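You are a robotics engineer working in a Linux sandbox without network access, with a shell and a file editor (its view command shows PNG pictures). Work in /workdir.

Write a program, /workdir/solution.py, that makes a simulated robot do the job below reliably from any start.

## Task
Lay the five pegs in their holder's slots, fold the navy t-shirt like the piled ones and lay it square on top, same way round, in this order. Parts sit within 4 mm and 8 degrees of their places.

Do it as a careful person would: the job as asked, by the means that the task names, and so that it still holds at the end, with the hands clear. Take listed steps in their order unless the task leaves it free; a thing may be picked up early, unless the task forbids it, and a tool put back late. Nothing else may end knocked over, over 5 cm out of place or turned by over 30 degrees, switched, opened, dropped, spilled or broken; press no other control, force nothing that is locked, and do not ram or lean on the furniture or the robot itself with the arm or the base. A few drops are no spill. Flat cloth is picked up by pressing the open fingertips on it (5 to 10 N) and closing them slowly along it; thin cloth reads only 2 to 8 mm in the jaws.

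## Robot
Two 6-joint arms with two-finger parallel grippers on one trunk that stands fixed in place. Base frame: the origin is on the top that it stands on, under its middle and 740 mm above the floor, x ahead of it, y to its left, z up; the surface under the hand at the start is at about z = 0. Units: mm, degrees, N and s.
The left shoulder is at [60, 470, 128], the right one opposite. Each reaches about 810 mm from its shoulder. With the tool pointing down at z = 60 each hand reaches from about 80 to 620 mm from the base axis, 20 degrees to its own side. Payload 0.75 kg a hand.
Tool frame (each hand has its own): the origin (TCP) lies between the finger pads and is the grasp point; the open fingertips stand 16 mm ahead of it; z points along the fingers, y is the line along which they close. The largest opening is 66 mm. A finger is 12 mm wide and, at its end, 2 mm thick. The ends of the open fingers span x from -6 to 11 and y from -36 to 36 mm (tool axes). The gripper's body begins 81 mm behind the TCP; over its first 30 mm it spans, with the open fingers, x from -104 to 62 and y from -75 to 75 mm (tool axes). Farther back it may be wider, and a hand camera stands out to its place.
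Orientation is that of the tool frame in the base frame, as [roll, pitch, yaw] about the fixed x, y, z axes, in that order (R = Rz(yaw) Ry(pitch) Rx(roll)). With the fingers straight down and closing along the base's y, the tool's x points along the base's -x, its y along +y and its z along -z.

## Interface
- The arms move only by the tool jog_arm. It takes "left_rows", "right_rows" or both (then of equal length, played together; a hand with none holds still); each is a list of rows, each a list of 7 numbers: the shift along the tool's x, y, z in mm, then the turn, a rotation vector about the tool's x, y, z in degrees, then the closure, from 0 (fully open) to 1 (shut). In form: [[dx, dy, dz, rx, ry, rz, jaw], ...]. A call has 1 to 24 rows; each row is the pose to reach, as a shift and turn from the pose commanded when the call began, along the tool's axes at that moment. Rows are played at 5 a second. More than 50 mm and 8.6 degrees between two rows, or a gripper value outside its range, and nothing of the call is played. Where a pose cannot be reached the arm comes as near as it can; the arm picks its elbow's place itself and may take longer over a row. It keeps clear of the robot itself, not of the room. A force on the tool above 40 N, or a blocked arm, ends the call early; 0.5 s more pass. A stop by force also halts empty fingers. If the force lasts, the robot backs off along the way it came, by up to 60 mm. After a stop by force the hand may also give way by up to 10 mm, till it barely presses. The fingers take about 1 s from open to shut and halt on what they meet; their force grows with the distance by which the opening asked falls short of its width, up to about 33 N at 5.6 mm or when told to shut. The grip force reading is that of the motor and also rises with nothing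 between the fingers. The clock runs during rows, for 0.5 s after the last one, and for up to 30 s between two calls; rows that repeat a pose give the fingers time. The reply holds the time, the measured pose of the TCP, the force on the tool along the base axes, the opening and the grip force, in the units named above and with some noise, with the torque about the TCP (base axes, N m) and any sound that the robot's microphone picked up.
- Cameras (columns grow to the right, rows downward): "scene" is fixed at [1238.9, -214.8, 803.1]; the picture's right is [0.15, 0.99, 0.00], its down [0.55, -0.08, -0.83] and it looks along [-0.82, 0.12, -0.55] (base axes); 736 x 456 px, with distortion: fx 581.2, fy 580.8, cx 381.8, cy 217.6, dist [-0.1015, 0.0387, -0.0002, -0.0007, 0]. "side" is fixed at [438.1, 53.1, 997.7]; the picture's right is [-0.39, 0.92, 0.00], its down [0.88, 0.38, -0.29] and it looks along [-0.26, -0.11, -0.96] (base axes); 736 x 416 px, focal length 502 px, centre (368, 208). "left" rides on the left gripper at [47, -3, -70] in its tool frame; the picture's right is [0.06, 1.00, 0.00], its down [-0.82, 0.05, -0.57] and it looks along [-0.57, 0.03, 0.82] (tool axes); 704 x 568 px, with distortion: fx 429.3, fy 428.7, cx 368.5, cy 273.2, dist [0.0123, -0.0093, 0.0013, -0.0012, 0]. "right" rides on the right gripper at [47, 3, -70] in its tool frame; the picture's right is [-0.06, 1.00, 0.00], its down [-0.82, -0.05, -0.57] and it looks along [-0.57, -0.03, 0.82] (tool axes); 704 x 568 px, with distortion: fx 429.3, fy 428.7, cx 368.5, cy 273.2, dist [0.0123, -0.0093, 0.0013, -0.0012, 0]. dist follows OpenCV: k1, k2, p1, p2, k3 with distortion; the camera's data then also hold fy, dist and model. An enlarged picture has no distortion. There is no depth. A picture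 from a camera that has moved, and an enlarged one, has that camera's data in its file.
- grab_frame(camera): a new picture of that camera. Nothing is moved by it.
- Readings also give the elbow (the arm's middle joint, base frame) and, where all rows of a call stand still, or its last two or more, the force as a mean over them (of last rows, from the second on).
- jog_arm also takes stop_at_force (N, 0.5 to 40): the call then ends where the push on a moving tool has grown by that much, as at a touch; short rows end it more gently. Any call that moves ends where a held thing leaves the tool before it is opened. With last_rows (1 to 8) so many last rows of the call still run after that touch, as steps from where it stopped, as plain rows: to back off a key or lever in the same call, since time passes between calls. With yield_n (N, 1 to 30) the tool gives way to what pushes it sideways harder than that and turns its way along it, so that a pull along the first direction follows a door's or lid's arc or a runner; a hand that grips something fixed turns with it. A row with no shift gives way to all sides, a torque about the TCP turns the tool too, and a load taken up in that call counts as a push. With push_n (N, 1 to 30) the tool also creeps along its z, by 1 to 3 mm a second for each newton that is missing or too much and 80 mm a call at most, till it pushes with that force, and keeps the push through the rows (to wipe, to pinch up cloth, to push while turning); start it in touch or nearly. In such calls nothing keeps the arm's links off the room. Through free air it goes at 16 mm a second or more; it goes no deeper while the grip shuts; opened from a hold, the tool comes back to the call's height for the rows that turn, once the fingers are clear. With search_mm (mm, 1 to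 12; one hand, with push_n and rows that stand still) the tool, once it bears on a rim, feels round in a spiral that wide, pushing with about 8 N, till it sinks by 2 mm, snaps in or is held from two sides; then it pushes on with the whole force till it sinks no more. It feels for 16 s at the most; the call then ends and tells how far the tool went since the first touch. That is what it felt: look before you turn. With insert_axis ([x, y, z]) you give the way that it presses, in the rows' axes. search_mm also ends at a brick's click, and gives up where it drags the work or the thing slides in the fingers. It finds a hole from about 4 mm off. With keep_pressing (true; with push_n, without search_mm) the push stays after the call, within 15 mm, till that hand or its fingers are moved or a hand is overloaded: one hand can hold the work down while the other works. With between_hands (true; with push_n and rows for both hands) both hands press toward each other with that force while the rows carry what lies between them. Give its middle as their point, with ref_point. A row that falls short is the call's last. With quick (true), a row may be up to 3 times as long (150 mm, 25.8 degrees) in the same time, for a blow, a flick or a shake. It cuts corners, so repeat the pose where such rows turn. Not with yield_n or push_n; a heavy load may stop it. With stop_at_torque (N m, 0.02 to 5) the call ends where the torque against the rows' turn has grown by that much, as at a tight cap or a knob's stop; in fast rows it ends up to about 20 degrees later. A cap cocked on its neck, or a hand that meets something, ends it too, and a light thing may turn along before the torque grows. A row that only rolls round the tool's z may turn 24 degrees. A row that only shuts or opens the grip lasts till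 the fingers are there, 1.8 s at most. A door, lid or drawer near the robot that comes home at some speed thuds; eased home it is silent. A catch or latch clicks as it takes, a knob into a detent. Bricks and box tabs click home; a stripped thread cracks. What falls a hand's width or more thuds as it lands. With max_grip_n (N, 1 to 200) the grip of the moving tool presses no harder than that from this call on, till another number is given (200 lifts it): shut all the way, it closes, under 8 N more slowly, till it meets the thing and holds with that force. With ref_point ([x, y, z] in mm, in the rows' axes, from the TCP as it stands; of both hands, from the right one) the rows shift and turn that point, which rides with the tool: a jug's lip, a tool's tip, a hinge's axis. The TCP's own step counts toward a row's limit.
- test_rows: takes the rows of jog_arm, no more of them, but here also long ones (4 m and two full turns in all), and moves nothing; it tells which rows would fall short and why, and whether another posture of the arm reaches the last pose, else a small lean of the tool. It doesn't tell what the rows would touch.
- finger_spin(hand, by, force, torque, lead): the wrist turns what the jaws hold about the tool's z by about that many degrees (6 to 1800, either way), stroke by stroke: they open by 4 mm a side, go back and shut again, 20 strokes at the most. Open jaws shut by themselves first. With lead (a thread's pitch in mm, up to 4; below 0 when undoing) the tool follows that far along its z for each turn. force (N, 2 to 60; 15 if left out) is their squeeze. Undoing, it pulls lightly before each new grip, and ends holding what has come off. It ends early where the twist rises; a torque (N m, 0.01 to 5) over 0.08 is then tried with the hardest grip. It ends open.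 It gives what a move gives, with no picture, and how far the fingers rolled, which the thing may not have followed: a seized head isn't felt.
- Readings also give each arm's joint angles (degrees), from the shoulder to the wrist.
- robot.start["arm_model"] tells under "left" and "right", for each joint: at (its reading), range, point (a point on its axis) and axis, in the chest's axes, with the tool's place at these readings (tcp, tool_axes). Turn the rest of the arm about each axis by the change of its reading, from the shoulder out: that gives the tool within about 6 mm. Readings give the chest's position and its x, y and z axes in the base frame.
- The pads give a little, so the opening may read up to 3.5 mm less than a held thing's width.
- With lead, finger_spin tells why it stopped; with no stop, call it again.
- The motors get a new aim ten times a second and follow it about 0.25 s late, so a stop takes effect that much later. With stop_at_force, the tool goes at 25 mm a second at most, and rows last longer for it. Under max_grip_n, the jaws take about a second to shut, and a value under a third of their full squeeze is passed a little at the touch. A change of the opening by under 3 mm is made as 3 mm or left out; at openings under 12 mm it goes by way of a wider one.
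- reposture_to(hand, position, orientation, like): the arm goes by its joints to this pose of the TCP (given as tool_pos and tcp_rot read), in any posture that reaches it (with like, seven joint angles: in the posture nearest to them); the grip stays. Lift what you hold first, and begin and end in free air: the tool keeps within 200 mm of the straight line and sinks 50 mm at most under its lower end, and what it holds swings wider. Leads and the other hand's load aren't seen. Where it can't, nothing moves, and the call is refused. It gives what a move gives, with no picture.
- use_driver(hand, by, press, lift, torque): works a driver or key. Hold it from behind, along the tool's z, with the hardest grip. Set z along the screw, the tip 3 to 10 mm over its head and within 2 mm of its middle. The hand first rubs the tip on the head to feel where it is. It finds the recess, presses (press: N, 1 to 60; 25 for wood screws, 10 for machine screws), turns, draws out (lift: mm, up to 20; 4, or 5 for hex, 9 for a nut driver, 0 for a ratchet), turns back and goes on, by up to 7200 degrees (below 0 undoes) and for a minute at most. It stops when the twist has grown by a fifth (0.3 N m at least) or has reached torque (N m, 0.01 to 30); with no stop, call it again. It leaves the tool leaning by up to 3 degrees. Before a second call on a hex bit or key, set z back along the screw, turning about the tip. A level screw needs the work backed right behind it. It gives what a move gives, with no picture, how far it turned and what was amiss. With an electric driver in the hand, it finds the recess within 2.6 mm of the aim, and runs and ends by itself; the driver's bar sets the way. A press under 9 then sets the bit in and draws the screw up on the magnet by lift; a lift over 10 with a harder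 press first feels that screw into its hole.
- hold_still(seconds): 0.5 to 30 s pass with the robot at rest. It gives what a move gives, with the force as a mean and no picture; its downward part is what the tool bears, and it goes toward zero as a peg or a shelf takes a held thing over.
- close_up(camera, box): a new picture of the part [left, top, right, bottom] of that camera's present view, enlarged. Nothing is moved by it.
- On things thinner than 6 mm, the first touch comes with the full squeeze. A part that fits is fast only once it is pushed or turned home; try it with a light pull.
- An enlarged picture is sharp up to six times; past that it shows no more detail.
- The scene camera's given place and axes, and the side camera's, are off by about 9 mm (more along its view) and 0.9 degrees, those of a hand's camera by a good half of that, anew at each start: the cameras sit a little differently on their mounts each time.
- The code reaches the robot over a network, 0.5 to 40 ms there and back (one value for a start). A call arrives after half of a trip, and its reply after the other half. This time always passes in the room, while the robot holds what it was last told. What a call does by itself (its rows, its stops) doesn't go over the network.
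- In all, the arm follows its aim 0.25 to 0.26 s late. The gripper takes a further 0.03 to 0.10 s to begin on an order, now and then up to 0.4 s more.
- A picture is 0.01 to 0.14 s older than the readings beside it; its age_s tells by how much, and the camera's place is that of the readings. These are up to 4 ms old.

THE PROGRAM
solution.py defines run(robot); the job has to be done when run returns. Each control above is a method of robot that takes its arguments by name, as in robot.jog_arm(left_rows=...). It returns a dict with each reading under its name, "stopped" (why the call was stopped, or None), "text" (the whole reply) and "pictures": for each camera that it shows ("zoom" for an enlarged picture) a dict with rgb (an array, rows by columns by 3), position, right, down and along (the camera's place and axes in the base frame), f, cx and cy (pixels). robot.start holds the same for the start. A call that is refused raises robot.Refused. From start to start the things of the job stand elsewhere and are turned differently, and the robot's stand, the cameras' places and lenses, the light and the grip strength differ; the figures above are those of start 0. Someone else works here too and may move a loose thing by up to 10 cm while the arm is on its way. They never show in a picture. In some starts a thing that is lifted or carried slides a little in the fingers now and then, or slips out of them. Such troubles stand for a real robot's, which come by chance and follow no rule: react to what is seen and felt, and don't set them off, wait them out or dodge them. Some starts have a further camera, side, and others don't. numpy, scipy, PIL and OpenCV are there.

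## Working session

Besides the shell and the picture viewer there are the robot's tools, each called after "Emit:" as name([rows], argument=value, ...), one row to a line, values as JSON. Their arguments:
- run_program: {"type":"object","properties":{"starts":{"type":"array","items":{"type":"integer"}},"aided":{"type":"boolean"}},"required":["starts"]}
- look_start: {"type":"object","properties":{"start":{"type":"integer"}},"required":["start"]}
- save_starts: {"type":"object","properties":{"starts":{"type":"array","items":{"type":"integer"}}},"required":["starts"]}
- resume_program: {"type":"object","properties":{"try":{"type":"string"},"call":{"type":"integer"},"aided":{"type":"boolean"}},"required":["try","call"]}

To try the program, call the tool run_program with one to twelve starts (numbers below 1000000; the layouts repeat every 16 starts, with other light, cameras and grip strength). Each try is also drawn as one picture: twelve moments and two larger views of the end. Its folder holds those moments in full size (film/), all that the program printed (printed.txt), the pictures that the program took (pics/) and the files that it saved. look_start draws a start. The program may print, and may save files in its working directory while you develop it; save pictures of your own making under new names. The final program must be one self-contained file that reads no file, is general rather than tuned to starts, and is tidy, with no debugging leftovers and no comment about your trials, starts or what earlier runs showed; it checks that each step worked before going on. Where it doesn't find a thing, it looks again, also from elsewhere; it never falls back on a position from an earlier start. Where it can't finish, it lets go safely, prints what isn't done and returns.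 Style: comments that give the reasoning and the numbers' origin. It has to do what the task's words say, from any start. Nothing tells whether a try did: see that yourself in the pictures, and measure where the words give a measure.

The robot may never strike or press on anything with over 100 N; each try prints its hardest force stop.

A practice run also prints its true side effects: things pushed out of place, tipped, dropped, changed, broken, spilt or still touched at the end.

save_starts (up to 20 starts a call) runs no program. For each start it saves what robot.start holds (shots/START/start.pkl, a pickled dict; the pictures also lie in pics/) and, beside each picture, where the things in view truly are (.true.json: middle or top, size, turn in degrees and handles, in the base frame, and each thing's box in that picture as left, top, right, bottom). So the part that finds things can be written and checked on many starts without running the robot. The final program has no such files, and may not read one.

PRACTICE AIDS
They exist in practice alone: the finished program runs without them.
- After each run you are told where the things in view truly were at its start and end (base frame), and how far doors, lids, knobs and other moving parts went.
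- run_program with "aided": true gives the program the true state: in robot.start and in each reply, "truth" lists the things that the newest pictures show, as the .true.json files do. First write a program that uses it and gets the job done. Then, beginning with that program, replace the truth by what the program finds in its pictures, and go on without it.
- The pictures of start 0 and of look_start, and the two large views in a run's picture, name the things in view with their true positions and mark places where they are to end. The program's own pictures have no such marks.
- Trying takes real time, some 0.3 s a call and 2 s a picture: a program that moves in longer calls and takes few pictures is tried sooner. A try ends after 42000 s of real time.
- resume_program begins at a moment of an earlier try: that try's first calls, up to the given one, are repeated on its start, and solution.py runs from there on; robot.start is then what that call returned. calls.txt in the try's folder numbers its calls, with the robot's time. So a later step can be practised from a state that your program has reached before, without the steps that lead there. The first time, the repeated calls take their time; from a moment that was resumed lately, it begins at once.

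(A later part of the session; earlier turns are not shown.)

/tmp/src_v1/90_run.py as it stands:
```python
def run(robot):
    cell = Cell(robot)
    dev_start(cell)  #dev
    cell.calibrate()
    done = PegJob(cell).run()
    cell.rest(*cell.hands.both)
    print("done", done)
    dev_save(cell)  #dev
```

```bash
cd /workdir && sed -n 1,420p src/80_shirt.py
```

```text
# --------------------------------------------------------------------- shirt

def cloth_grip(arm, place, yaw, opening, lean=24, z=0.0):
    """The step for a pinch. Leaning fingers raise a thicker ridge than upright ones."""
    for angle in sorted(range(-20, 52, 2), key=lambda angle: abs(angle - lean)):
        if all(arm.reaches(tool_pose(at_height(place, z + above), yaw, angle * toward(yaw)))
               for above in (-8, 40)):
            return step(at_height(place, z), yaw, angle * toward(yaw), opening)
    raise Setback(f"the {arm.name} hand cannot reach the shirt")


def arch(start, end, height, z_end, legs=6):
    """Steps along a half ellipse between two places, which turns a flap of cloth over."""
    turns = np.linspace(0, np.pi, legs + 1)[1:]
    return [step(at_height(start[:2] + (end[:2] - start[:2]) * (1 - np.cos(turn)) / 2,
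                           max(height * np.sin(turn), z_end))) for turn in turns]


class ClothHands:
    """Pinching, carrying and letting go of cloth."""

    def __init__(self, cell):
        self.cell, self.hands, self.eyes = cell, cell.hands, cell.eyes

    def look_from(self, steps, z=4.0):
        """A chart from these hands' cameras; the scene camera fills in what they miss."""
        self.hands.move({arm: [self.cell.rise_step(arm, 90), pose_step, step(rows=2)]
                         for arm, pose_step in steps.items()}, stride=46)
        return Chart([self.eyes.look(name) for name in [arm.name for arm in steps] + ["scene"]], z)

    def survey_step(self, arm, lean=0):
        return step((335, arm.side * 225, 360), -90 * arm.side, (0, -arm.side * lean), FULL_OPENING)

    def survey(self, z=4.0, lean=0):
        """The middle of the table, each side edge of the shirt from the hand that faces it.

        Upright the hands see out to the sleeves; leaning they see all of the midline.
        """
        return self.look_from({arm: self.survey_step(arm, lean) for arm in self.hands.both}, z)

    def pinch(self, grips, least=1.5):
        """Press the open fingertips on the cloth and close them; True once all hold some.

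        One layer reads 2 mm in the jaws, and less than that slips out.
        """
        high = 60
        for _ in range(3):
            def above(height):
                return {arm: dict(grip, tip=grip["tip"] + (0, 0, height))
                        for arm, grip in grips.items()}
            self.hands.move({arm: [self.cell.rise_step(arm, high), above(high)[arm], above(16)[arm]]
                             for arm in grips}, stride=46)
            self.hands.move({arm: [pose_step] for arm, pose_step in above(7).items()})
            # Closing by 10 mm a row is slow enough to gather the cloth.
            rows = np.ceil((max(grip["opening"] for grip in grips.values()) - 16) / 10.5)
            self.hands.press({arm: [step(rows=2), step(opening=16, rows=rows)] for arm in grips}, 7)
            self.hands.move({arm: [step(opening=0, rows=2)] for arm in grips})
            log("  pinch", [(arm.name, arm.width, arm.tip, arm.tip[:2] - grip["tip"][:2], round(norm(grip["lean"]))) for arm, grip in grips.items()])  #dev
            grips = {arm: dict(grip, opening=min(grip["opening"] + 6, 60))
                     for arm, grip in grips.items() if arm.width < least}
            if not grips:
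                return True
            self.hands.move({arm: [step(arm.aim["tip"] + (0, 0, 6), opening=grip["opening"], rows=3)]
                             for arm, grip in grips.items()})
            high = 30
        return False

    def take_corner(self, arm, place, way, yaw, z=0.0):
        """Pinch the corner that lies farthest along a heading, from about this yaw.

        place is where to look for it first. Returns how far from it the hand holds the cloth.
        """
        for _ in range(6):
            chart = self.look_from({arm: self.over_corner(arm, place, yaw)}, z + 4)
            expected, place = place, utmost(chart.cloth(), way)
            log("  corner", arm.name, expected, place, truth_shirt())  #dev
            if norm(place - expected) < 60:  # or else it is looked at again from nearer
                self.pinch({arm: cloth_grip(arm, *chart.grip_near(place, yaw, 46), 46, z=z)})
                if self.holds(arm):
                    return norm(arm.tip[:2] - place)
        raise Setback("a corner of the shirt cannot be picked up")

    def over_corner(self, arm, place, yaw):
        target = place + 25 * toward(yaw)
        for distance in (170, 230, 300):
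            pose_step = vantage(arm, target, distance, wrap(yaw - arm.bearing(target)))
            if pose_step:
                return pose_step
        return step(at_height(place, 170), yaw, (0, 0), FULL_OPENING)

    def holds(self, arm):
        return arm.aim["opening"] < 1 and arm.width > 0.6

    def carry(self, paths, stride=40.0, **options):
        """Move with the cloth, and make sure that it comes along."""
        if not (self.hands.move(paths, stride, **options) and all(map(self.holds, paths))):
            raise Setback("the shirt slipped out of the fingers")

    def lay(self, paths, stride=40.0):
        """The same for a path that ends on the table, where a slip does no harm."""
        if not self.hands.move(paths, stride) and any(
                norm(arm.tip - path[-1]["tip"]) > 60 for arm, path in paths.items()):
            raise Setback("the shirt slipped out of the fingers")

    def release(self, *arms, sweep=(0, 0, 0)):
        """Open the fingers, brush the pinched ridge over by sweep, and rise."""
        self.hands.move({arm: [step(opening=30 if any(sweep) else 44, rows=3),
                               step(arm.aim["tip"] + sweep, rows=3 if any(sweep) else 1),
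                               step(arm.aim["tip"] + sweep + (0, 0, 70))] for arm in arms})

    def abreast(self, pose, span, lean, *legs):
        """Paths for both hands, facing each other across a pose's x axis.

        lean is along that axis and toward each other. A leg is x, z and, for a pause, rows.
        """
        return {arm: [step(carry(pose, (x, arm.side * span / 2, z)), yaw_of(pose) - 90 * arm.side,
                           pose[:2, :2] @ (lean[0], -arm.side * lean[1]), rows=max(rows, default=1))
                      for x, z, *rows in legs] for arm in self.hands.both}


class ShirtJob:
    """Spreads the shirt face down midway between the arms, folds it and stacks it.

    Cloth keeps its shape only between two hands, and the pile lies where only the left
    one reaches. So the pile is slid nearer for the stacking, and slid back afterwards.
    """

    HALF_WIDTH, LENGTH = 98.0, 228.0  # a piled shirt has 107 and 244; folds relax outward
    CLEAR = 297.0  # a sleeve reaches 260 mm from the middle

    def __init__(self, cell, holder_pose):
        self.cell, self.hands, self.cloth = cell, cell.hands, ClothHands(cell)
        self.left, self.right = cell.left, cell.right
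        self.chart = self.cloth.survey()
        table = self.chart.table()
        self.front = Chart.PLACES[table][:, 0].max()
        log("table", self.front, Chart.PLACES[table][:, 1].min())  #dev
        self.pile = Pile(cell, table)
        self.holder = None if holder_pose is None else Holder(cell, table, holder_pose)
        self.frame = None  # of the spread shirt, as for SHIRT_OUTLINE
        self.lead = (self.right, -90)  # which hand starts the spreading, at which end of the shirt

    def run(self):
        """True once a look shows the folded shirt square on the pile."""
        for _ in range(12):
            try:
                self.make_room()
                dev_stage(self, "room")  #dev
                self.spread()
                dev_stage(self, "spread")  #dev
                self.fold_sides()
                dev_stage(self, "sides")  #dev
                self.fold_in_half()
                dev_stage(self, "half")  #dev
                self.fetch_pile()
                dev_stage(self, "fetch")  #dev
                self.stack()
                dev_stage(self, "stack")  #dev
                self.check_stack()
                return True
            except Setback as setback:
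                print("Shirt:", setback)
                self.put_down()
                self.chart = self.cloth.survey()
                if dev_stage(self, "bad"): return False  #dev
        return False

    def put_down(self):
        """Trail what is still held onto the middle of the table, each side toward its own arm."""
        holding = [arm for arm in (self.right, self.left) if self.cloth.holds(arm)][:1]
        for arm in self.hands.both:
            if arm not in holding:
                self.cloth.release(arm)
                self.cell.rest(arm)
        for arm in holding:
            self.hands.go(arm, self.cell.rise_step(arm, 200),
                          step((330, -120 * arm.side, 560), -60 * arm.side, (0, 0)),
                          step((330, 170 * arm.side, 70)), stride=46)
            self.cloth.release(arm)

    def make_room(self):
        if self.holder:
            self.cell.rest(self.left)
            self.holder.slide(lambda corners: corners.imag.max(-1) + self.CLEAR, self.chart.shirt)
        if self.pile.pose is None:
            self.pile.locate()

    # ---- spreading

    def spread(self):
        """Lay the shirt flat and face down.

        The lowest point of a hanging shirt is a corner. So the hands take it by turns,
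        until the shirt has its full length between them.
        """
        (arm, way), self.lead = self.lead, (self.right, -90)
        if norm(utmost(self.chart.cloth(), way) - arm.shoulder[:2]) > 700:
            self.hand_over(self.hands.other(arm), way)
            way = 90 * arm.side
        bites = {arm: self.take_utmost(arm, way)}
        for _ in range(4):
            self.trail(arm)
            arm = self.hands.other(arm)
            bites[arm] = self.cloth.take_corner(arm, np.array([330.0, -10 * arm.side]),
                                                90 * arm.side, -90 * arm.side)
            log("  chord", norm(self.left.tip - self.right.tip))  #dev
            if norm(self.left.tip - self.right.tip) > 395:  # some 430 for a whole diagonal
                break
        self.lay_out(self.find_sleeves(bites))
        if self.lies_face_up():
            self.hand_over(self.left, 90)  # with the sleeves in the other hands it lands face down
            raise Setback("the shirt lies face up")

    def take_utmost(self, arm, way):
        """Pinch what sticks out farthest along a heading, with the camera clear of the heap."""
        corner = utmost(self.chart.cloth(), way)
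        self.cell.rest(self.hands.other(arm))
        yaw = arm.bearing(corner)
        if norm(corner - arm.shoulder[:2]) < 600:
            yaw += np.clip(wrap(way + 180 - yaw), -70, 70)
        on_pile = np.all(np.abs(within(self.pile.pose, corner)) < Pile.HALF + 15)
        return self.cloth.take_corner(arm, corner, way, yaw, Pile.TOP * on_pile)

    def hand_over(self, arm, way):
        """Bring what lies farthest along a heading to the other hand's side."""
        self.take_utmost(arm, way)
        self.cloth.carry({arm: [self.cell.rise_step(arm, 120),
                                step((330, 200 * arm.side, 350), -60 * arm.side, (0, 0)),
                                step((330, 250 * arm.side, 560)), step((330, -150 * arm.side, 50))]},
                         stride=46)
        self.cloth.release(arm)
        self.chart = self.cloth.survey()

    def trail(self, arm):
        """Hang the shirt from one hand and trail it down, its lowest corner toward the other."""
        other, side = self.hands.other(arm), arm.side
        if self.cloth.holds(other):
            self.cloth.release(other)
            self.cell.rest(other)
        # It hangs some 530 mm long, and its end follows the hand half a second late.
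        # That end has to be under way when it touches, or it crumples.
        self.cloth.carry({arm: [
            self.cell.rise_step(arm, 120), step((330, -60 * side, 350), -60 * side, (0, 0)),
            step((330, -120 * side, 600)), step(rows=5), step((330, 0, 550), rows=4),
            step((330, 335 * side, 330), lean=(0, -50 * side), rows=11)]}, stride=46)
        self.pile.cover = None

        def in_the_way(corners):
            return self.CLEAR - corners.imag.min(-1)
        if arm is self.right and in_the_way(self.pile.corners(*Slider.numbers(self.pile.pose))) > 12:
            self.pile.slide(in_the_way, Chart([self.cell.eyes.look("scene")]).shirt)

    def find_sleeves(self, bites, done=()):
        """Regrip until the shirt hangs by both sleeves. Returns the span of the hands.

        Held by a sleeve and the opposite hem corner and laid toward the robot, the shirt
        shows its other sleeve, always with the same face up. Each hand takes its sleeve in
        that way; then neither sleeve is twisted, and the collar hangs on the far side.
        """
        for _ in range(6):
            span = np.clip(528 - sum(bites.values()), 430, 485)  # 528 from cuff to cuff
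            log("  span", span, bites.values())  #dev
            free = self.hang_between(span)
            if free:
                self.lay(span + 25, (480, 400), (480, 380, 4), (170, 50))  # the diagonal is longer
                self.check_unrolled()
                corner, done = (np.array([460.0, 120 * free.side]), 35, -115), {*done, free}
            else:
                free = next((arm for arm in self.hands.both if arm not in done), None)
                if not free:
                    return span
                self.lay(span, (190, 385), (240, 340), (470, 150), (480, 50))
                corner = (np.array([210.0, 165 * free.side]), 135, -90)
            self.cloth.release(free)
            place, way, yaw = corner
            bites[free] = self.cloth.take_corner(free, place, way * free.side, yaw * free.side)
        raise Setback("the shirt's sleeves are not to be found")

    def check_unrolled(self):
        """A shirt that is wound round the line between the hands lands short of x = 460.

        No regrip along that line unwinds it, but hanging by its loose end does. A sleeve
        lands on its own hand's side, and a hem corner a little across the middle.
        """
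        x, y = utmost(Chart([self.cell.eyes.look("scene")]).cloth(), 0)
        log("  loose end", x, y, truth_shirt())  #dev
        if x < 420:
            self.cloth.release(*self.hands.both)
            self.lead = (self.left if (y > 0) == (abs(y) > 100) else self.right, 0)
            raise Setback("the shirt hangs rolled up")

    def lay(self, span, *legs):
        """Carry the shirt between the hands, midway between the arms."""
        self.cloth.carry(self.cloth.abreast(np.eye(4), span, (0, 30), *legs), stride=43)

    def hang_between(self, span):
        """Stretch the shirt between the hands. Returns the hand that has a hem corner, if any."""
        x, z = 250, 420  # the hem hangs 370 mm below the sleeves
        self.cloth.carry({arm: [step(arm.tip + (0, 0, 40))] for arm in self.hands.both})
        self.lay(span, (x + 40, z), (x, z), (x, z, 2))
        # From both sleeves it is 340 mm wide down to the hem, and seems less while it swings.
        # From a diagonal it tapers toward the free sleeve, on the side of the hem corner.
        for _ in range(3):
            self.lay(span, (x, z, 2))
            places = Chart([self.cell.eyes.look("scene")], 0, frame((x, 0, 0), (0, -90, 0))).cloth()
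            width = np.mean([(places[:, 0] == height).sum() for height in (100, 120, 140)]) * Chart.CELL
            log("HANG", round(width), utmost(places, 180), truth_shirt())  #dev
            if width > 290:
                return None
            if width < 170:
                break
        lowest = places[places[:, 0] < places[:, 0].min() + 30]
        return self.left if lowest[:, 1].mean() > 0 else self.right

    def lay_out(self, span):
        """Lay the shirt away from the robot, hem first, and draw it out by its shoulders.

        The collar hangs 130 mm below the hands. They stop where it touches, or it would be
        tucked under; that leaves a pleat across the chest.
        """
        self.lay(span, (72, 420), (72, 420, 3), (72, 372), (112, 330), (380, 135), (365, 25))
        self.cloth.release(*self.hands.both)
        self.chart, self.frame = self.cloth.survey(), np.eye(4)
        log("LAID", truth_shirt())  #dev
        hem = np.mean([self.border(np.array([250.0, y]), 180)[0] for y in (-100, 100)])
        edges = {arm: self.border(np.array([300.0, 85 * arm.side]), 0) for arm in self.hands.both}
        held = self.take({arm: edge + (-9, 6 * arm.side) for arm, edge in edges.items()},
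                         (-90, 90), 36, lean=30)
        log("  hem", hem, edges.values(), held.values())  #dev
        # There the edge lies 455 mm from the hem, and the fingers hold it a little short.
        self.cloth.lay({arm: arch(place, place + (hem + 458 - edges[arm][0], 3 * arm.side), 60, 14)
                        for arm, place in held.items()}, stride=28)
        self.cloth.release(*self.hands.both)
        self.frame = flat((hem + 473, 0), 0)
        self.check(SHIRT_OUTLINE, 0, "the shirt does not lie flat")

    def lies_face_up(self):
        """The edge of the front neckline shows as a dark line from beyond the collar."""
        collar = self.frame @ frame((0, 0, 3))
        darkness = []
        for arm in self.hands.both:
            pose_step = vantage(arm, placed(collar, (-30, 0)), 200, -80 * arm.side)
            view = self.cell.view_from(arm, pose_step or self.cloth.survey_step(arm, 11))
            darkness.append(neckline(view, collar))
            log("FACE", arm.name, view.pose[:3, 3], darkness[-1])  #dev
            self.hands.go(arm, self.cloth.survey_step(arm), stride=46)
        return np.mean(darkness) > 0.05

    def check(self, outline, lean, complaint):
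        """Find the shirt's frame anew; nine tenths of its edge have to fit this outline."""
        self.chart = self.cloth.survey(6 if lean else 4, lean)
        edge = self.chart.edge(self.chart.shirt, self.chart.known)
        if len(edge) < 80:
            raise Setback("the shirt is not to be seen")
        self.frame, misses = fit_outline(edge, outline, [self.frame])
        log("CHECK", self.frame[:2, 3], round(yaw_of(self.frame), 1), np.percentile(misses, [50, 80, 90, 100]), truth_shirt())  #dev
        if np.percentile(misses, 90) > 20:
            raise Setback(complaint)

    # ---- folding; places are in the shirt's frame

    def border(self, place, way):
        """Where the cloth ends, going from a place along a heading."""
        places = within(self.frame @ flat(place, way), self.chart.cloth())
        along = places[np.abs(places[:, 1]) < 4, 0]
        return place + along.max(initial=0) * toward(way)

    def take(self, places, yaws, opening, lean=24, z=0.0, least=1.5):
        """Pinch at each hand's place. Returns the places at which they have the cloth."""
        grips = {arm: cloth_grip(arm, placed(self.frame, place), yaw_of(self.frame) + yaw,
                                 opening, lean, z) for (arm, place), yaw in zip(places.items(), yaws)}
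        if not self.cloth.pinch(grips, least):
            raise Setback("the shirt's edge cannot be picked up")
        return {arm: within(self.frame, arm.tip) for arm in places}

    def turn_in(self, arm, edge, flat_edge, yaw, bite, height, z_end, sweep):
        """Turn a side edge over, so that the fold runs at a piled shirt's half width.

        It goes to the mirror image of flat_edge. One finger comes down 9 mm outside the edge
        and the other bite inside it; they slide some 6 mm forward as they press.
        """
        side = arm.side
        self.take({arm: edge - (0, side * (bite - 9) / 2) - 6 * toward(yaw)}, [yaw], bite + 9,
                  least=0.8)
        end = placed(self.frame, flat_edge * (1, -1) + (0, side * (2 * self.HALF_WIDTH + bite)))
        self.cloth.lay({arm: arch(arm.tip, end, height, z_end)}, stride=28)
        self.cloth.release(arm, sweep=-side * sweep * self.frame[:3, 1])
        self.hands.go(arm, self.cloth.survey_step(arm), stride=46)

    def cuffs(self):
        places = within(self.frame, self.chart.cloth())
        return {arm: utmost(places, 80 * arm.side) - (7, 0) for arm in self.hands.both}

    def fold_sides(self):
        """The hem corners go first, since a sleeve that is turned in curls its hem corner."""
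        flat_cuffs = self.cuffs()
        hem = self.border(np.array([-400.0, 0]), 180)[0]
        for arm in self.hands.both:
            edge = self.border(np.array([hem + 24, 0]), 90 * arm.side) - (10, 0)
            log("  hem corner", edge)  #dev
            # Going 16 mm toward the collar spares the side seam from dragging the sleeve.
            self.turn_in(arm, edge, edge + (16, 0), 180, 26, 70, 14, 36)
        self.chart = self.cloth.survey()
        cuffs = self.cuffs()
        log("  cuffs", flat_cuffs.values(), cuffs.values(), truth_shirt())  #dev
        for arm, z_end, sweep in ((self.right, 14, 36), (self.left, 22, 30)):
            self.turn_in(arm, cuffs[arm], flat_cuffs[arm], 0, 34, 105, z_end, sweep)
        self.check(self.folded(473), 11, "the shirt's sides are not folded straight")

    def end_grips(self, x, from_end, from_side):
        """Places in both corners of the end that lies toward the robot from x."""
        ends = {arm: self.border(np.array([x, 70.0 * arm.side]), 180) for arm in self.hands.both}
        return {arm: self.border(end + (25, 0), 90 * arm.side) - (25 - from_end, from_side * arm.side)
                for arm, end in ends.items()}

    def fold_in_half(self):
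        """Lay the hem over onto the collar.

        The pinch curls the hem back. Kept taut both ways and let go in the air, the curl
        springs open, and reaches 45 mm beyond the fingers.
```

```bash
cd /workdir && sed -n 420,500p src/80_shirt.py && cat src/60_cloth_sight.py src/90_run.py src/dev.py
```

```text
        springs open, and reaches 45 mm beyond the fingers.
        """
        held = self.take(self.end_grips(-400, 10, 8), (-90, 90), 40, lean=28)
        log("  held", held.values())  #dev
        start, span = np.mean(list(held.values()), axis=0), norm(self.left.tip - self.right.tip)
        legs = [leg["tip"][::2] for leg in arch(start, np.array([-27.0, 0]), 215, 32, 8)]
        self.cloth.lay(self.cloth.abreast(self.frame, span + 20, (-20, 42), *legs), stride=35)
        self.cloth.release(*self.hands.both, sweep=20 * self.frame[:3, 0])
        self.check(self.folded(self.LENGTH), 11, "the shirt is not folded square")

    def folded(self, length):
        """The shirt's outline with its sides turned in."""
        return mirrored([(-10, 20), (0, 56), (-25, self.HALF_WIDTH + 5), (-length, self.HALF_WIDTH)])

    # ---- stacking

    def out_of_reach(self, corners):
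        """By how much a pile with these corners misses a place where both hands can work."""
        near, far = corners[..., 2], corners[..., 3]
        misses = (abs(far - number(self.right.shoulder)) - 735,  # the right arm's reach, leaning
                  175 - near.real,  # room for the right hand beside the pole
                  3 * (np.abs(np.angle(far - near, deg=True) + 8) - 15))
        return sum(np.maximum(miss, 0) for miss in misses)

    def fetch_pile(self):
        self.cell.rest(self.right)
        if self.pile.slide(self.out_of_reach, self.chart.shirt) > 40:
            raise Setback("the pile cannot be brought within reach of both hands")
        self.check(self.folded(self.LENGTH), 11, "the shirt is not folded square")

    def stack(self):
        """Lift the packet by its fold and lay it collar first on the pile, which turns it over."""
        grips = self.end_grips(-150, 12, 14)
        held = self.take(grips, (-90, 90), 46, lean=20, z=3, least=3)
        middle, span = np.mean(list(held.values()), axis=0), norm(self.left.tip - self.right.tip) + 16
        length = 12 - np.mean([x for x, _ in grips.values()])
        log("  held", held.values(), length, span)  #dev
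        # Going toward the collar as it rises peels the packet off the table.
        lift = self.cloth.abreast(self.frame @ flat(middle, 0), span, (0, 20),
                                  (25, 90), (90, 200), (110, 280), (60, 320))
        # Legs from the collar's place, as shares of what hangs below the fingers. They follow
        # the curve of a chain that is as taut as the friction of its laid part allows.
        collar = self.pile.pose @ flat((-length / 2, middle[1]), 0, Pile.TOP)
        shares = np.array([(-0.07, 1.2), (-0.07, 1.03), (0.13, 0.92), (0.38, 0.76), (0.62, 0.55),
                           (0.84, 0.31), (0.95, 0.16)])
        above, *legs = shares * (length - 18)
        hang = self.cloth.abreast(collar, span, (0, 20), above, (*above, 3))
        self.cloth.carry({arm: lift[arm] + hang[arm] for arm in held}, stride=35)
        dev_snap("scene")  #dev
        self.cloth.lay(self.cloth.abreast(collar, span, (-25, 30), *legs), stride=28)
        dev_zoom((*self.pile.pose[:2, 3], 50))  #dev
        self.cloth.release(*self.hands.both, sweep=20 * collar[:3, 0])

    def check_stack(self):
        """The task allows 25 mm in size and at the edges, and 15 mm for what sticks out."""
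        self.cell.rest(self.right)
        edge = self.pile.learn_cover()
        # With the corners of its collar a piled shirt reaches 9 mm farther than its outline.
        misses = np.array([edge.min(0), edge.max(0)]) - np.outer((-1, 1), Pile.HALF) + (9, 0)
        sides = (edge[:, 0], edge[:, 1], -edge[:, 1])
        bulge = max(side.max() - np.median(side[side > side.max() - 40]) for side in sides)
        log("STACK", misses.ravel(), misses[1] - misses[0], bulge, truth_shirt(), truth_of(self.pile), truth_box())  #dev
        dev_zoom((*self.pile.pose[:2, 3], 50))  #dev
        # A slant of two degrees, which does no harm, reads as 5 mm of bulge.
        if max(np.abs(misses).max(), np.abs(misses[1] - misses[0]).max()) > 25 or bulge > 20:
            raise Setback("the shirt does not lie square on the pile")

    def tidy(self):
        """Slide back what was slid aside. Returns the names of what is not back."""
        missing = []
        for slider in filter(None, (self.pile, self.holder)):
            self.cell.rest(self.hands.other(slider.arm))
            if not slider.slide_home():
                missing.append(slider.NAME)
        return missing


# ------------------------------------------------------------- finding cloth

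def mirrored(half):
    """The polygon that is symmetric about its x axis and has this half."""
    return np.array(half + [(x, -y) for x, y in reversed(half)], float)


# Both as measured in the hand camera. The flat shirt's origin is midway between the corners
# of its neck, with the hem toward -x; the pile's is its middle, with the collar toward -x.
SHIRT_OUTLINE = mirrored([(-12, 20), (0, 56), (-53, 143), (-115, 260), (-201, 212), (-200, 175),
                          (-473, 170)])
PILE_OUTLINE = mirrored([(112, 94), (0, 102), (-88, 103), (-113, 92)])


def off_outline(places, corners):
    """How far each place lies from the nearest side of a polygon."""
    sides = np.roll(corners, -1, axis=0) - corners
    offsets = places[:, None] - corners
    along = np.clip((offsets * sides).sum(-1) / (sides ** 2).sum(-1), 0, 1)
    return np.linalg.norm(offsets - along[..., None] * sides, axis=-1).min(1)


def fit_outline(edge, corners, guesses):
    """The level pose that lays a polygon on the edge points, and how far off each of them is."""
    def misses(place):
        return off_outline(within(flat(place, place[2]), edge), corners)
    fits = [least_squares(misses, [*guess[:2, 3], yaw_of(guess)], loss="soft_l1", f_scale=3,
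                          x_scale=(1, 1, 0.4), max_nfev=40) for guess in guesses]
    best = min(fits, key=lambda fit: fit.cost)
    return flat(best.x, best.x[2]), best.fun


def utmost(places, way):
    """The middle of the tip that lies farthest along a heading."""
    along = places @ toward(way)
    nearby = np.linalg.norm(places - places[along.argmax()], axis=1) < 25
    return places[nearby & (along > along.max() - 4)].mean(0)


def neckline(view, collar):
    """By what share the darker half of a shirt's front neckline is darker than its sides.

    The front is cut out some 55 mm deep and 108 wide; the back has no such line.
    """
    shade = blurred(np.log(view.smooth[..., 2]), 0.6 * view.pixels_per_mm(collar[:3, 3]))
    across, darkest = np.linspace(-0.85, 0.85, 34), 0.0
    for depth, x, y in itertools.product(range(48, 67, 3), range(-10, 11, 2), range(-10, 11, 2)):
        arc = np.column_stack([x - depth * (1 - across ** 2) ** 0.75, y + 54 * across])
        normals = np.gradient(arc, axis=0)[:, ::-1] * (1, -1)
        normals /= np.linalg.norm(normals, axis=1, keepdims=True)
        lines = at_height(arc + np.multiply.outer((-4, 0, 4), normals), 0)
        inside, line, outside = view.sample(shade, carry(collar, lines))
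        valley = np.minimum(inside, outside) - line
        darkest = max(darkest, np.median(valley.reshape(2, -1), axis=1).max())
    return darkest


def solid(mask, radius=2):
    """The mask without specks and thin streaks."""
    return cv2.morphologyEx(mask.astype(np.uint8), cv2.MORPH_OPEN, disc(radius)) > 0


def largest_part(mask):
    count, labels, stats, _ = cv2.connectedComponentsWithStats(solid(mask).astype(np.uint8))
    return labels == (1 + stats[1:, cv2.CC_STAT_AREA].argmax() if count > 1 else -1)


class Chart:
    """The level z of a plane (the table's unless given), each cell from its best view.

    The best view is the one that looks at the cell most squarely and from nearest.
    """

    CELL = 2.0
    PLACES = np.stack(np.meshgrid(np.arange(30, 680, CELL), np.arange(-640, 820, CELL),
                                  indexing="ij"), -1)

    def __init__(self, views, z=4.0, plane=np.eye(4)):
        points = carry(plane, at_height(self.PLACES, z))
        best, layers = np.zeros(points.shape[:2]), np.zeros(points.shape[:2] + (4,))
        for view in views:
            rays = points - view.pose[:3, 3]
            merit = ((rays @ plane[:3, 2]) ** 2 / np.linalg.norm(rays, axis=-1) ** 3
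                     * (view.sample(view.clear, points) > 0.99))
            shown = np.dstack([view.navy, view.grey, view.wood, np.log(view.smooth[..., 2])])
            layers[merit > best] = view.sample(shown, points)[merit > best]
            best = np.maximum(best, merit)
        self.known = best > 0
        self.navy, self.grey, self.wood = np.moveaxis(layers[..., :3] > 0.5, -1, 0)
        self.shade = layers[..., 3]
        # Deep folds are too dark for any colour, and would cut the shirt in parts.
        self.shirt = largest_part(self.navy | ~self.known & ~solid(~self.navy, 5))
        log_chart(self, views, points)  #dev

    @classmethod
    def values(cls, layer, places):
        """A layer's values at some places."""
        cells = (np.asarray(places, float) - cls.PLACES[0, 0]) / cls.CELL
        return map_coordinates(np.asarray(layer, float), np.moveaxis(cells, -1, 0), order=1,
                               mode="nearest")

    @classmethod
    def depth(cls, mask):
        """How far each cell lies inside a mask; below zero outside it."""
        inside, outside = (cv2.distanceTransform(part.astype(np.uint8), cv2.DIST_L2, 5)
                           for part in (mask, ~mask))
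        return cls.CELL * np.clip(inside - outside, -1e3, 1e3)

    def edge(self, mask, ground):
        """Places along the mask's outer edge where ground is seen beside it."""
        contours, _ = cv2.findContours(mask.astype(np.uint8), cv2.RETR_EXTERNAL,
                                       cv2.CHAIN_APPROX_NONE)
        columns, rows = np.concatenate([np.zeros((0, 1, 2), int), *contours])[::2, 0].T
        seen = grown(ground & ~grown(mask, 1), 4)[rows, columns]
        return self.PLACES[rows[seen], columns[seen]]

    def table(self):
        """The mask of the table top, from its front and right edges; the others are far off."""
        wood = solid(self.wood, 5)
        if wood.sum() < 1000:
            raise Setback("the table is not to be seen")
        x, y = np.moveaxis(self.PLACES, -1, 0)
        # Wooden furniture beside the table, and what stands on it, spoil some of the lines.
        front = np.median((x * wood).max(0)[wood.any(0)])
        right = np.percentile((y * wood).min(1)[wood.any(1)], 65)
        # Beyond the right arm's foot, what looks like this table may be the next one.
        return (x < front) & (y > max(right, SHOULDERS["right"][1] - 55))

    def cloth(self):
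        """The places that the shirt covers."""
        if self.shirt.sum() < 100:
            raise Setback("the shirt is not to be seen")
        return self.PLACES[self.shirt]

    def grip_near(self, corner, yaw, opening):
        """The place and yaw nearest to a corner that have both fingertips on the cloth."""
        depth = self.depth(self.shirt | ~self.known)
        places = self.cloth()
        best = (np.inf, corner, yaw)
        for turn in range(-20, 21, 10):
            fingertips = placed(flat((0, 0), yaw + turn),
                                list(itertools.product((-5, 5), (-opening / 2, opening / 2))))
            firm = self.values(depth, places[:, None] + fingertips).min(1) > 5
            costs = np.where(firm, np.linalg.norm(places - corner, axis=1) + abs(turn) / 10, np.inf)
            if costs.min() < best[0]:
                best = (costs.min(), places[costs.argmin()], yaw + turn)
        return best[1:]



# ------------------------------------------------------------------- the job

def run(robot):
    cell = Cell(robot)
    dev_start(cell)  #dev
    undone = ["laying the pegs in their slots", "folding the shirt and laying it on the pile"]
    try:
        cell.calibrate()
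        pegs = PegJob(cell)
        if pegs.run():
            undone.pop(0)
            dev_save(cell, holder=pegs.holder)  #dev
            shirt = ShirtJob(cell, pegs.holder)
            if shirt.run():
                undone.pop(0)
            undone += [f"sliding the {name} back" for name in shirt.tidy()]
    except (Setback, robot.Refused) as trouble:
        print("Stopped:", trouble)
        cell.let_go()
    cell.rest(*cell.hands.both)
    print("Not done: " + "; ".join(undone) if undone else "All done.")
# ---- development only
import time, pickle, builtins
np.set_printoptions(precision=1, suppress=True, linewidth=220)
LOG=open('log.txt','w',buffering=1); T0=time.time(); DEV={}
def log(*a): LOG.write(' '.join(map(str,a))+'\n')
def print(*a): builtins.print(*a); log('PRINT',*a)
def log_move(arm,reply,n):
    extra=[l for l in reply['text'].split('\n') if not l.startswith(('clock','left_','right_','chest','left joints','right joints')) and 'stops so far' not in l]
    log(f"    t={reply['clock']} w={time.time()-T0:.0f} #{DEV.get('calls')} n={n} {arm.name[0]} tip={arm.tip} miss={arm.miss()} F={arm.force} w={arm.width}",*(['!!',reply['stopped'],extra] if reply['stopped'] or extra else []))
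class Spy:
    def __init__(s,robot): s._r=robot
    def __getattr__(s,k):
        v=getattr(s._r,k)
        if k in('start','Refused'): return v
        def call(**kw):
            r=v(**kw); DEV['calls']=DEV.get('calls',0)+1
            if r.get('truth'):
                for t in r['truth']:
                    if t['name']!='line peg': DEV[t['name']]=t
                DEV['truth']=r['truth']
            if k in('grab_frame','close_up'): log('    pic',DEV['calls'],kw['camera'])
            return r
        return call
def dev_start(cell):
    DEV["cell"]=cell
    cell.robot=cell.hands.robot=cell.eyes.robot=Spy(cell.robot); DEV['truth0']=DEV['truth']=cell.robot.start.get('truth') or []
    for t in DEV['truth']: DEV[t['name']]=t
def truth_near(pose):
    T=[t for t in DEV['truth'] if t['name']=='line peg']
    if T:
        t=min(T,key=lambda t:norm(pose[:2,3]-t['centre'][:2])); return 'err',pose[:2,3]-t['centre'][:2],round(wrap(yaw_of(pose)-t['yaw']),1)
def log_calibration(cell):
    for c in cell.eyes.cameras.values(): log('CAL',c.name,c.errors,c.wood.round(2).tolist(),c in cell.eyes.fingertips)
    for k,(kind,p) in enumerate(cell.eyes.landmarks):
        T=[t for t in DEV['truth0'] if t['name']==('line peg' if kind=='peg' else 'peg holder')]
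        t=min(T,key=lambda t:norm(p[:2]-t['centre'][:2])) if T else None
        log('CAL',kind,p,[sum(s[1]==k and s[0].camera is c for s in cell.eyes.sightings) for c in cell.eyes.cameras.values()],'err',t and p[:2]-t['centre'][:2])
def dev_save(cell,name='state',**more):
    pickle.dump(dict(arms={a.name:dict(errors=a.errors,trim=a.trim,friction=a.friction,command=a.command,aim=a.aim,mount=a.mount) for a in cell.hands.both},
        cams={n:dict(errors=c.errors,wood_samples=c.wood_samples,fingers=c.fingers) for n,c in cell.eyes.cameras.items()},more=more,calls=DEV.get('calls')),open(name+'.pkl','wb'))
    log('friction',(10*cell.right.friction),10*cell.right.trim); log('SAVED',name,'after call',DEV.get('calls'))

def truth_slots():
    H=DEV.get('peg holder')
    if not H: return ''
    h=flat(H['centre'],H['yaw'])
    return 'TRUE '+' '.join('%d,%d,z%d,t%d'%(*carry(inverse(h),t['centre']),t['tilt']) for t in DEV['truth'] if t['name']=='line peg' and np.all(np.abs(carry(inverse(h),t['centre'])[:2])<(55,95)))
def dev_load(cell,path):
    st=pickle.load(open(path,'rb'))
    for a in cell.hands.both:
        d=st['arms'][a.name]; a.errors[:]=d['errors']; a.trim=d['trim']; a.friction=d.get('friction',a.friction); a.command=d['command']; a.aim=d['aim']; a.mount=d['mount']
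    for n,c in cell.eyes.cameras.items():
        d=st['cams'][n]; c.errors[:]=d['errors']; c.wood_samples=d['wood_samples']; c.fingers=d['fingers']
    DEV['calls']=st['calls']
    return st['more']
def chart_picture(chart,views,z,box=None):
    pts=at_height(Chart.PLACES,z) if np.ndim(z)==0 else z; best=np.zeros(pts.shape[:2]); im=np.zeros(pts.shape,'f4')
    for v in views:
        r=pts-v.pose[:3,3]; m=r[...,2]**2/np.linalg.norm(r,axis=-1)**3*(v.sample(v.clear,pts)>.99); im[m>best]=v.sample(v.rgb[...,::-1],pts)[m>best]; best=np.maximum(best,m)
    im=(255*(im.clip(0,255)/255)**.6).astype('u1'); o=im.copy(); o[35::50]=255; o[:,20::50]=255; im=cv2.addWeighted(im,.8,o,.2,0)
    for p in chart.edge(chart.shirt,chart.known): im[int((p[0]-30)/2),int((p[1]+640)/2)]=(0,255,0)
    return im
def log_chart(chart,views,z):
    DEV['charts']=DEV.get('charts',0)+1
    cv2.imwrite(f"chart_{DEV.get('calls',0):03d}_{DEV['charts']:02d}.jpg",chart_picture(chart,views,z),[1,92])
def truth_of(slider):
    T=sorted([t for t in DEV['truth'] if t['name']==('piled t-shirt' if slider.NAME=='pile' else 'peg holder')],key=lambda t:-t['centre'][2])
    return 'TRUE '+' '.join('(%d,%d,%d)'%(*t['centre'][:2],t['yaw']-90*(slider.NAME=='pile')) for t in T) if T else ''
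def truth_shirt():
    t=DEV.get('navy t-shirt')
    return f"TRUE {np.array(t['own_corners']).astype(int).tolist()} {[int(v) for v in t['neck']]} {t['lies_open']} top {t['top_z']}" if t and 'own_corners' in t else ''
def truth_box():
    t=DEV.get('navy t-shirt'); P=sorted([t for t in DEV['truth'] if t['name']=='piled t-shirt'],key=lambda t:-t['centre'][2])
    if not(t and P): return ''
    f=flat(P[0]['centre'],P[0]['yaw']-90); return 'BOX '+str({k:within(f,np.array(t[k])).round().tolist() for k in('corners','own_corners','centre','neck')})
def dev_snap(*names):
    for n in names:
        try: DEV['cell'].robot.grab_frame(camera=n)
        except DEV['cell'].robot.Refused: pass
class Fake:
    def __init__(s,robot):
        s._r=robot; st=dict(robot.start)
        if len(st.get('pictures') or {})<3: st['pictures']=pickle.load(open('/workdir/shots/0/start.pkl','rb'))['pictures']
        s.start=st
    def __getattr__(s,k): return getattr(s._r,k)
def job_save(job,name):
    sl=lambda s:s and {k:v for k,v in s.__dict__.items() if k in('pose','home','room','cover')}
    dev_save(job.cell,name,job={k:v for k,v in job.__dict__.items() if k not in('cell','hands','cloth','left','right','pile','holder','chart','lead')},lead=(job.lead[0].name,job.lead[1]),pile=sl(job.pile),slider=sl(job.holder),chart={k:v for k,v in job.chart.__dict__.items()})
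def job_load(robot,state):
    cell=Cell(Fake(robot)); dev_start(cell); m=dev_load(cell,f'/workdir/runs/{state}.pkl')
    if 'job' not in m: return ShirtJob(cell,m.get('holder'))
    job=ShirtJob.__new__(ShirtJob); job.__dict__.update(m['job'],cell=cell,hands=cell.hands,cloth=ClothHands(cell),left=cell.left,right=cell.right)
    n,w=m.get('lead',('right',-90)); job.lead=(getattr(cell,n),w)
    job.chart=Chart.__new__(Chart); job.chart.__dict__.update(m['chart']); T=(Chart.PLACES[...,0]<job.front)&(Chart.PLACES[...,1]>-525)
    job.pile=Pile(cell,T); job.pile.__dict__.update(m['pile']); job.holder=Holder(cell,T,None); job.holder.__dict__.update(m['slider'])
    return job
def dev_stage(job,name):
    DEV['bad']=DEV.get('bad',0)+(name=='bad'); log('==== DONE',name,'t',job.hands.clock,'w',round(time.time()-T0))
    job_save(job,name+(str(DEV['bad']) if DEV['bad'] else ''))
    return DEV['bad']>=DEV.get('max_bad',4)
def dev_adopt(job,calls,paths,opening=0):
    DEV['calls']=calls
    for arm,path in paths.items():
        arm.aim=dict(arm.aim,**path[-1],opening=np.array(float(opening))); arm.command=arm.commands_for([arm.aim])[0]
def dev_zoom(place,r=160,cam='scene'):
    cell=DEV['cell']; v=cell.eyes.look(cam); p=v.project(np.array(place,float)); k=r*v.pixels_per_mm(np.array(place,float)); h,w=v.rgb.shape[:2]
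    box=[int(np.clip(p[0]-k,0,w-20)),int(np.clip(p[1]-.75*k,0,h-20)),int(np.clip(p[0]+k,20,w)),int(np.clip(p[1]+.75*k,20,h))]
    try: cell.robot.close_up(camera=cam,box=box)
    except cell.robot.Refused as e: log('zoom refused',e)
```

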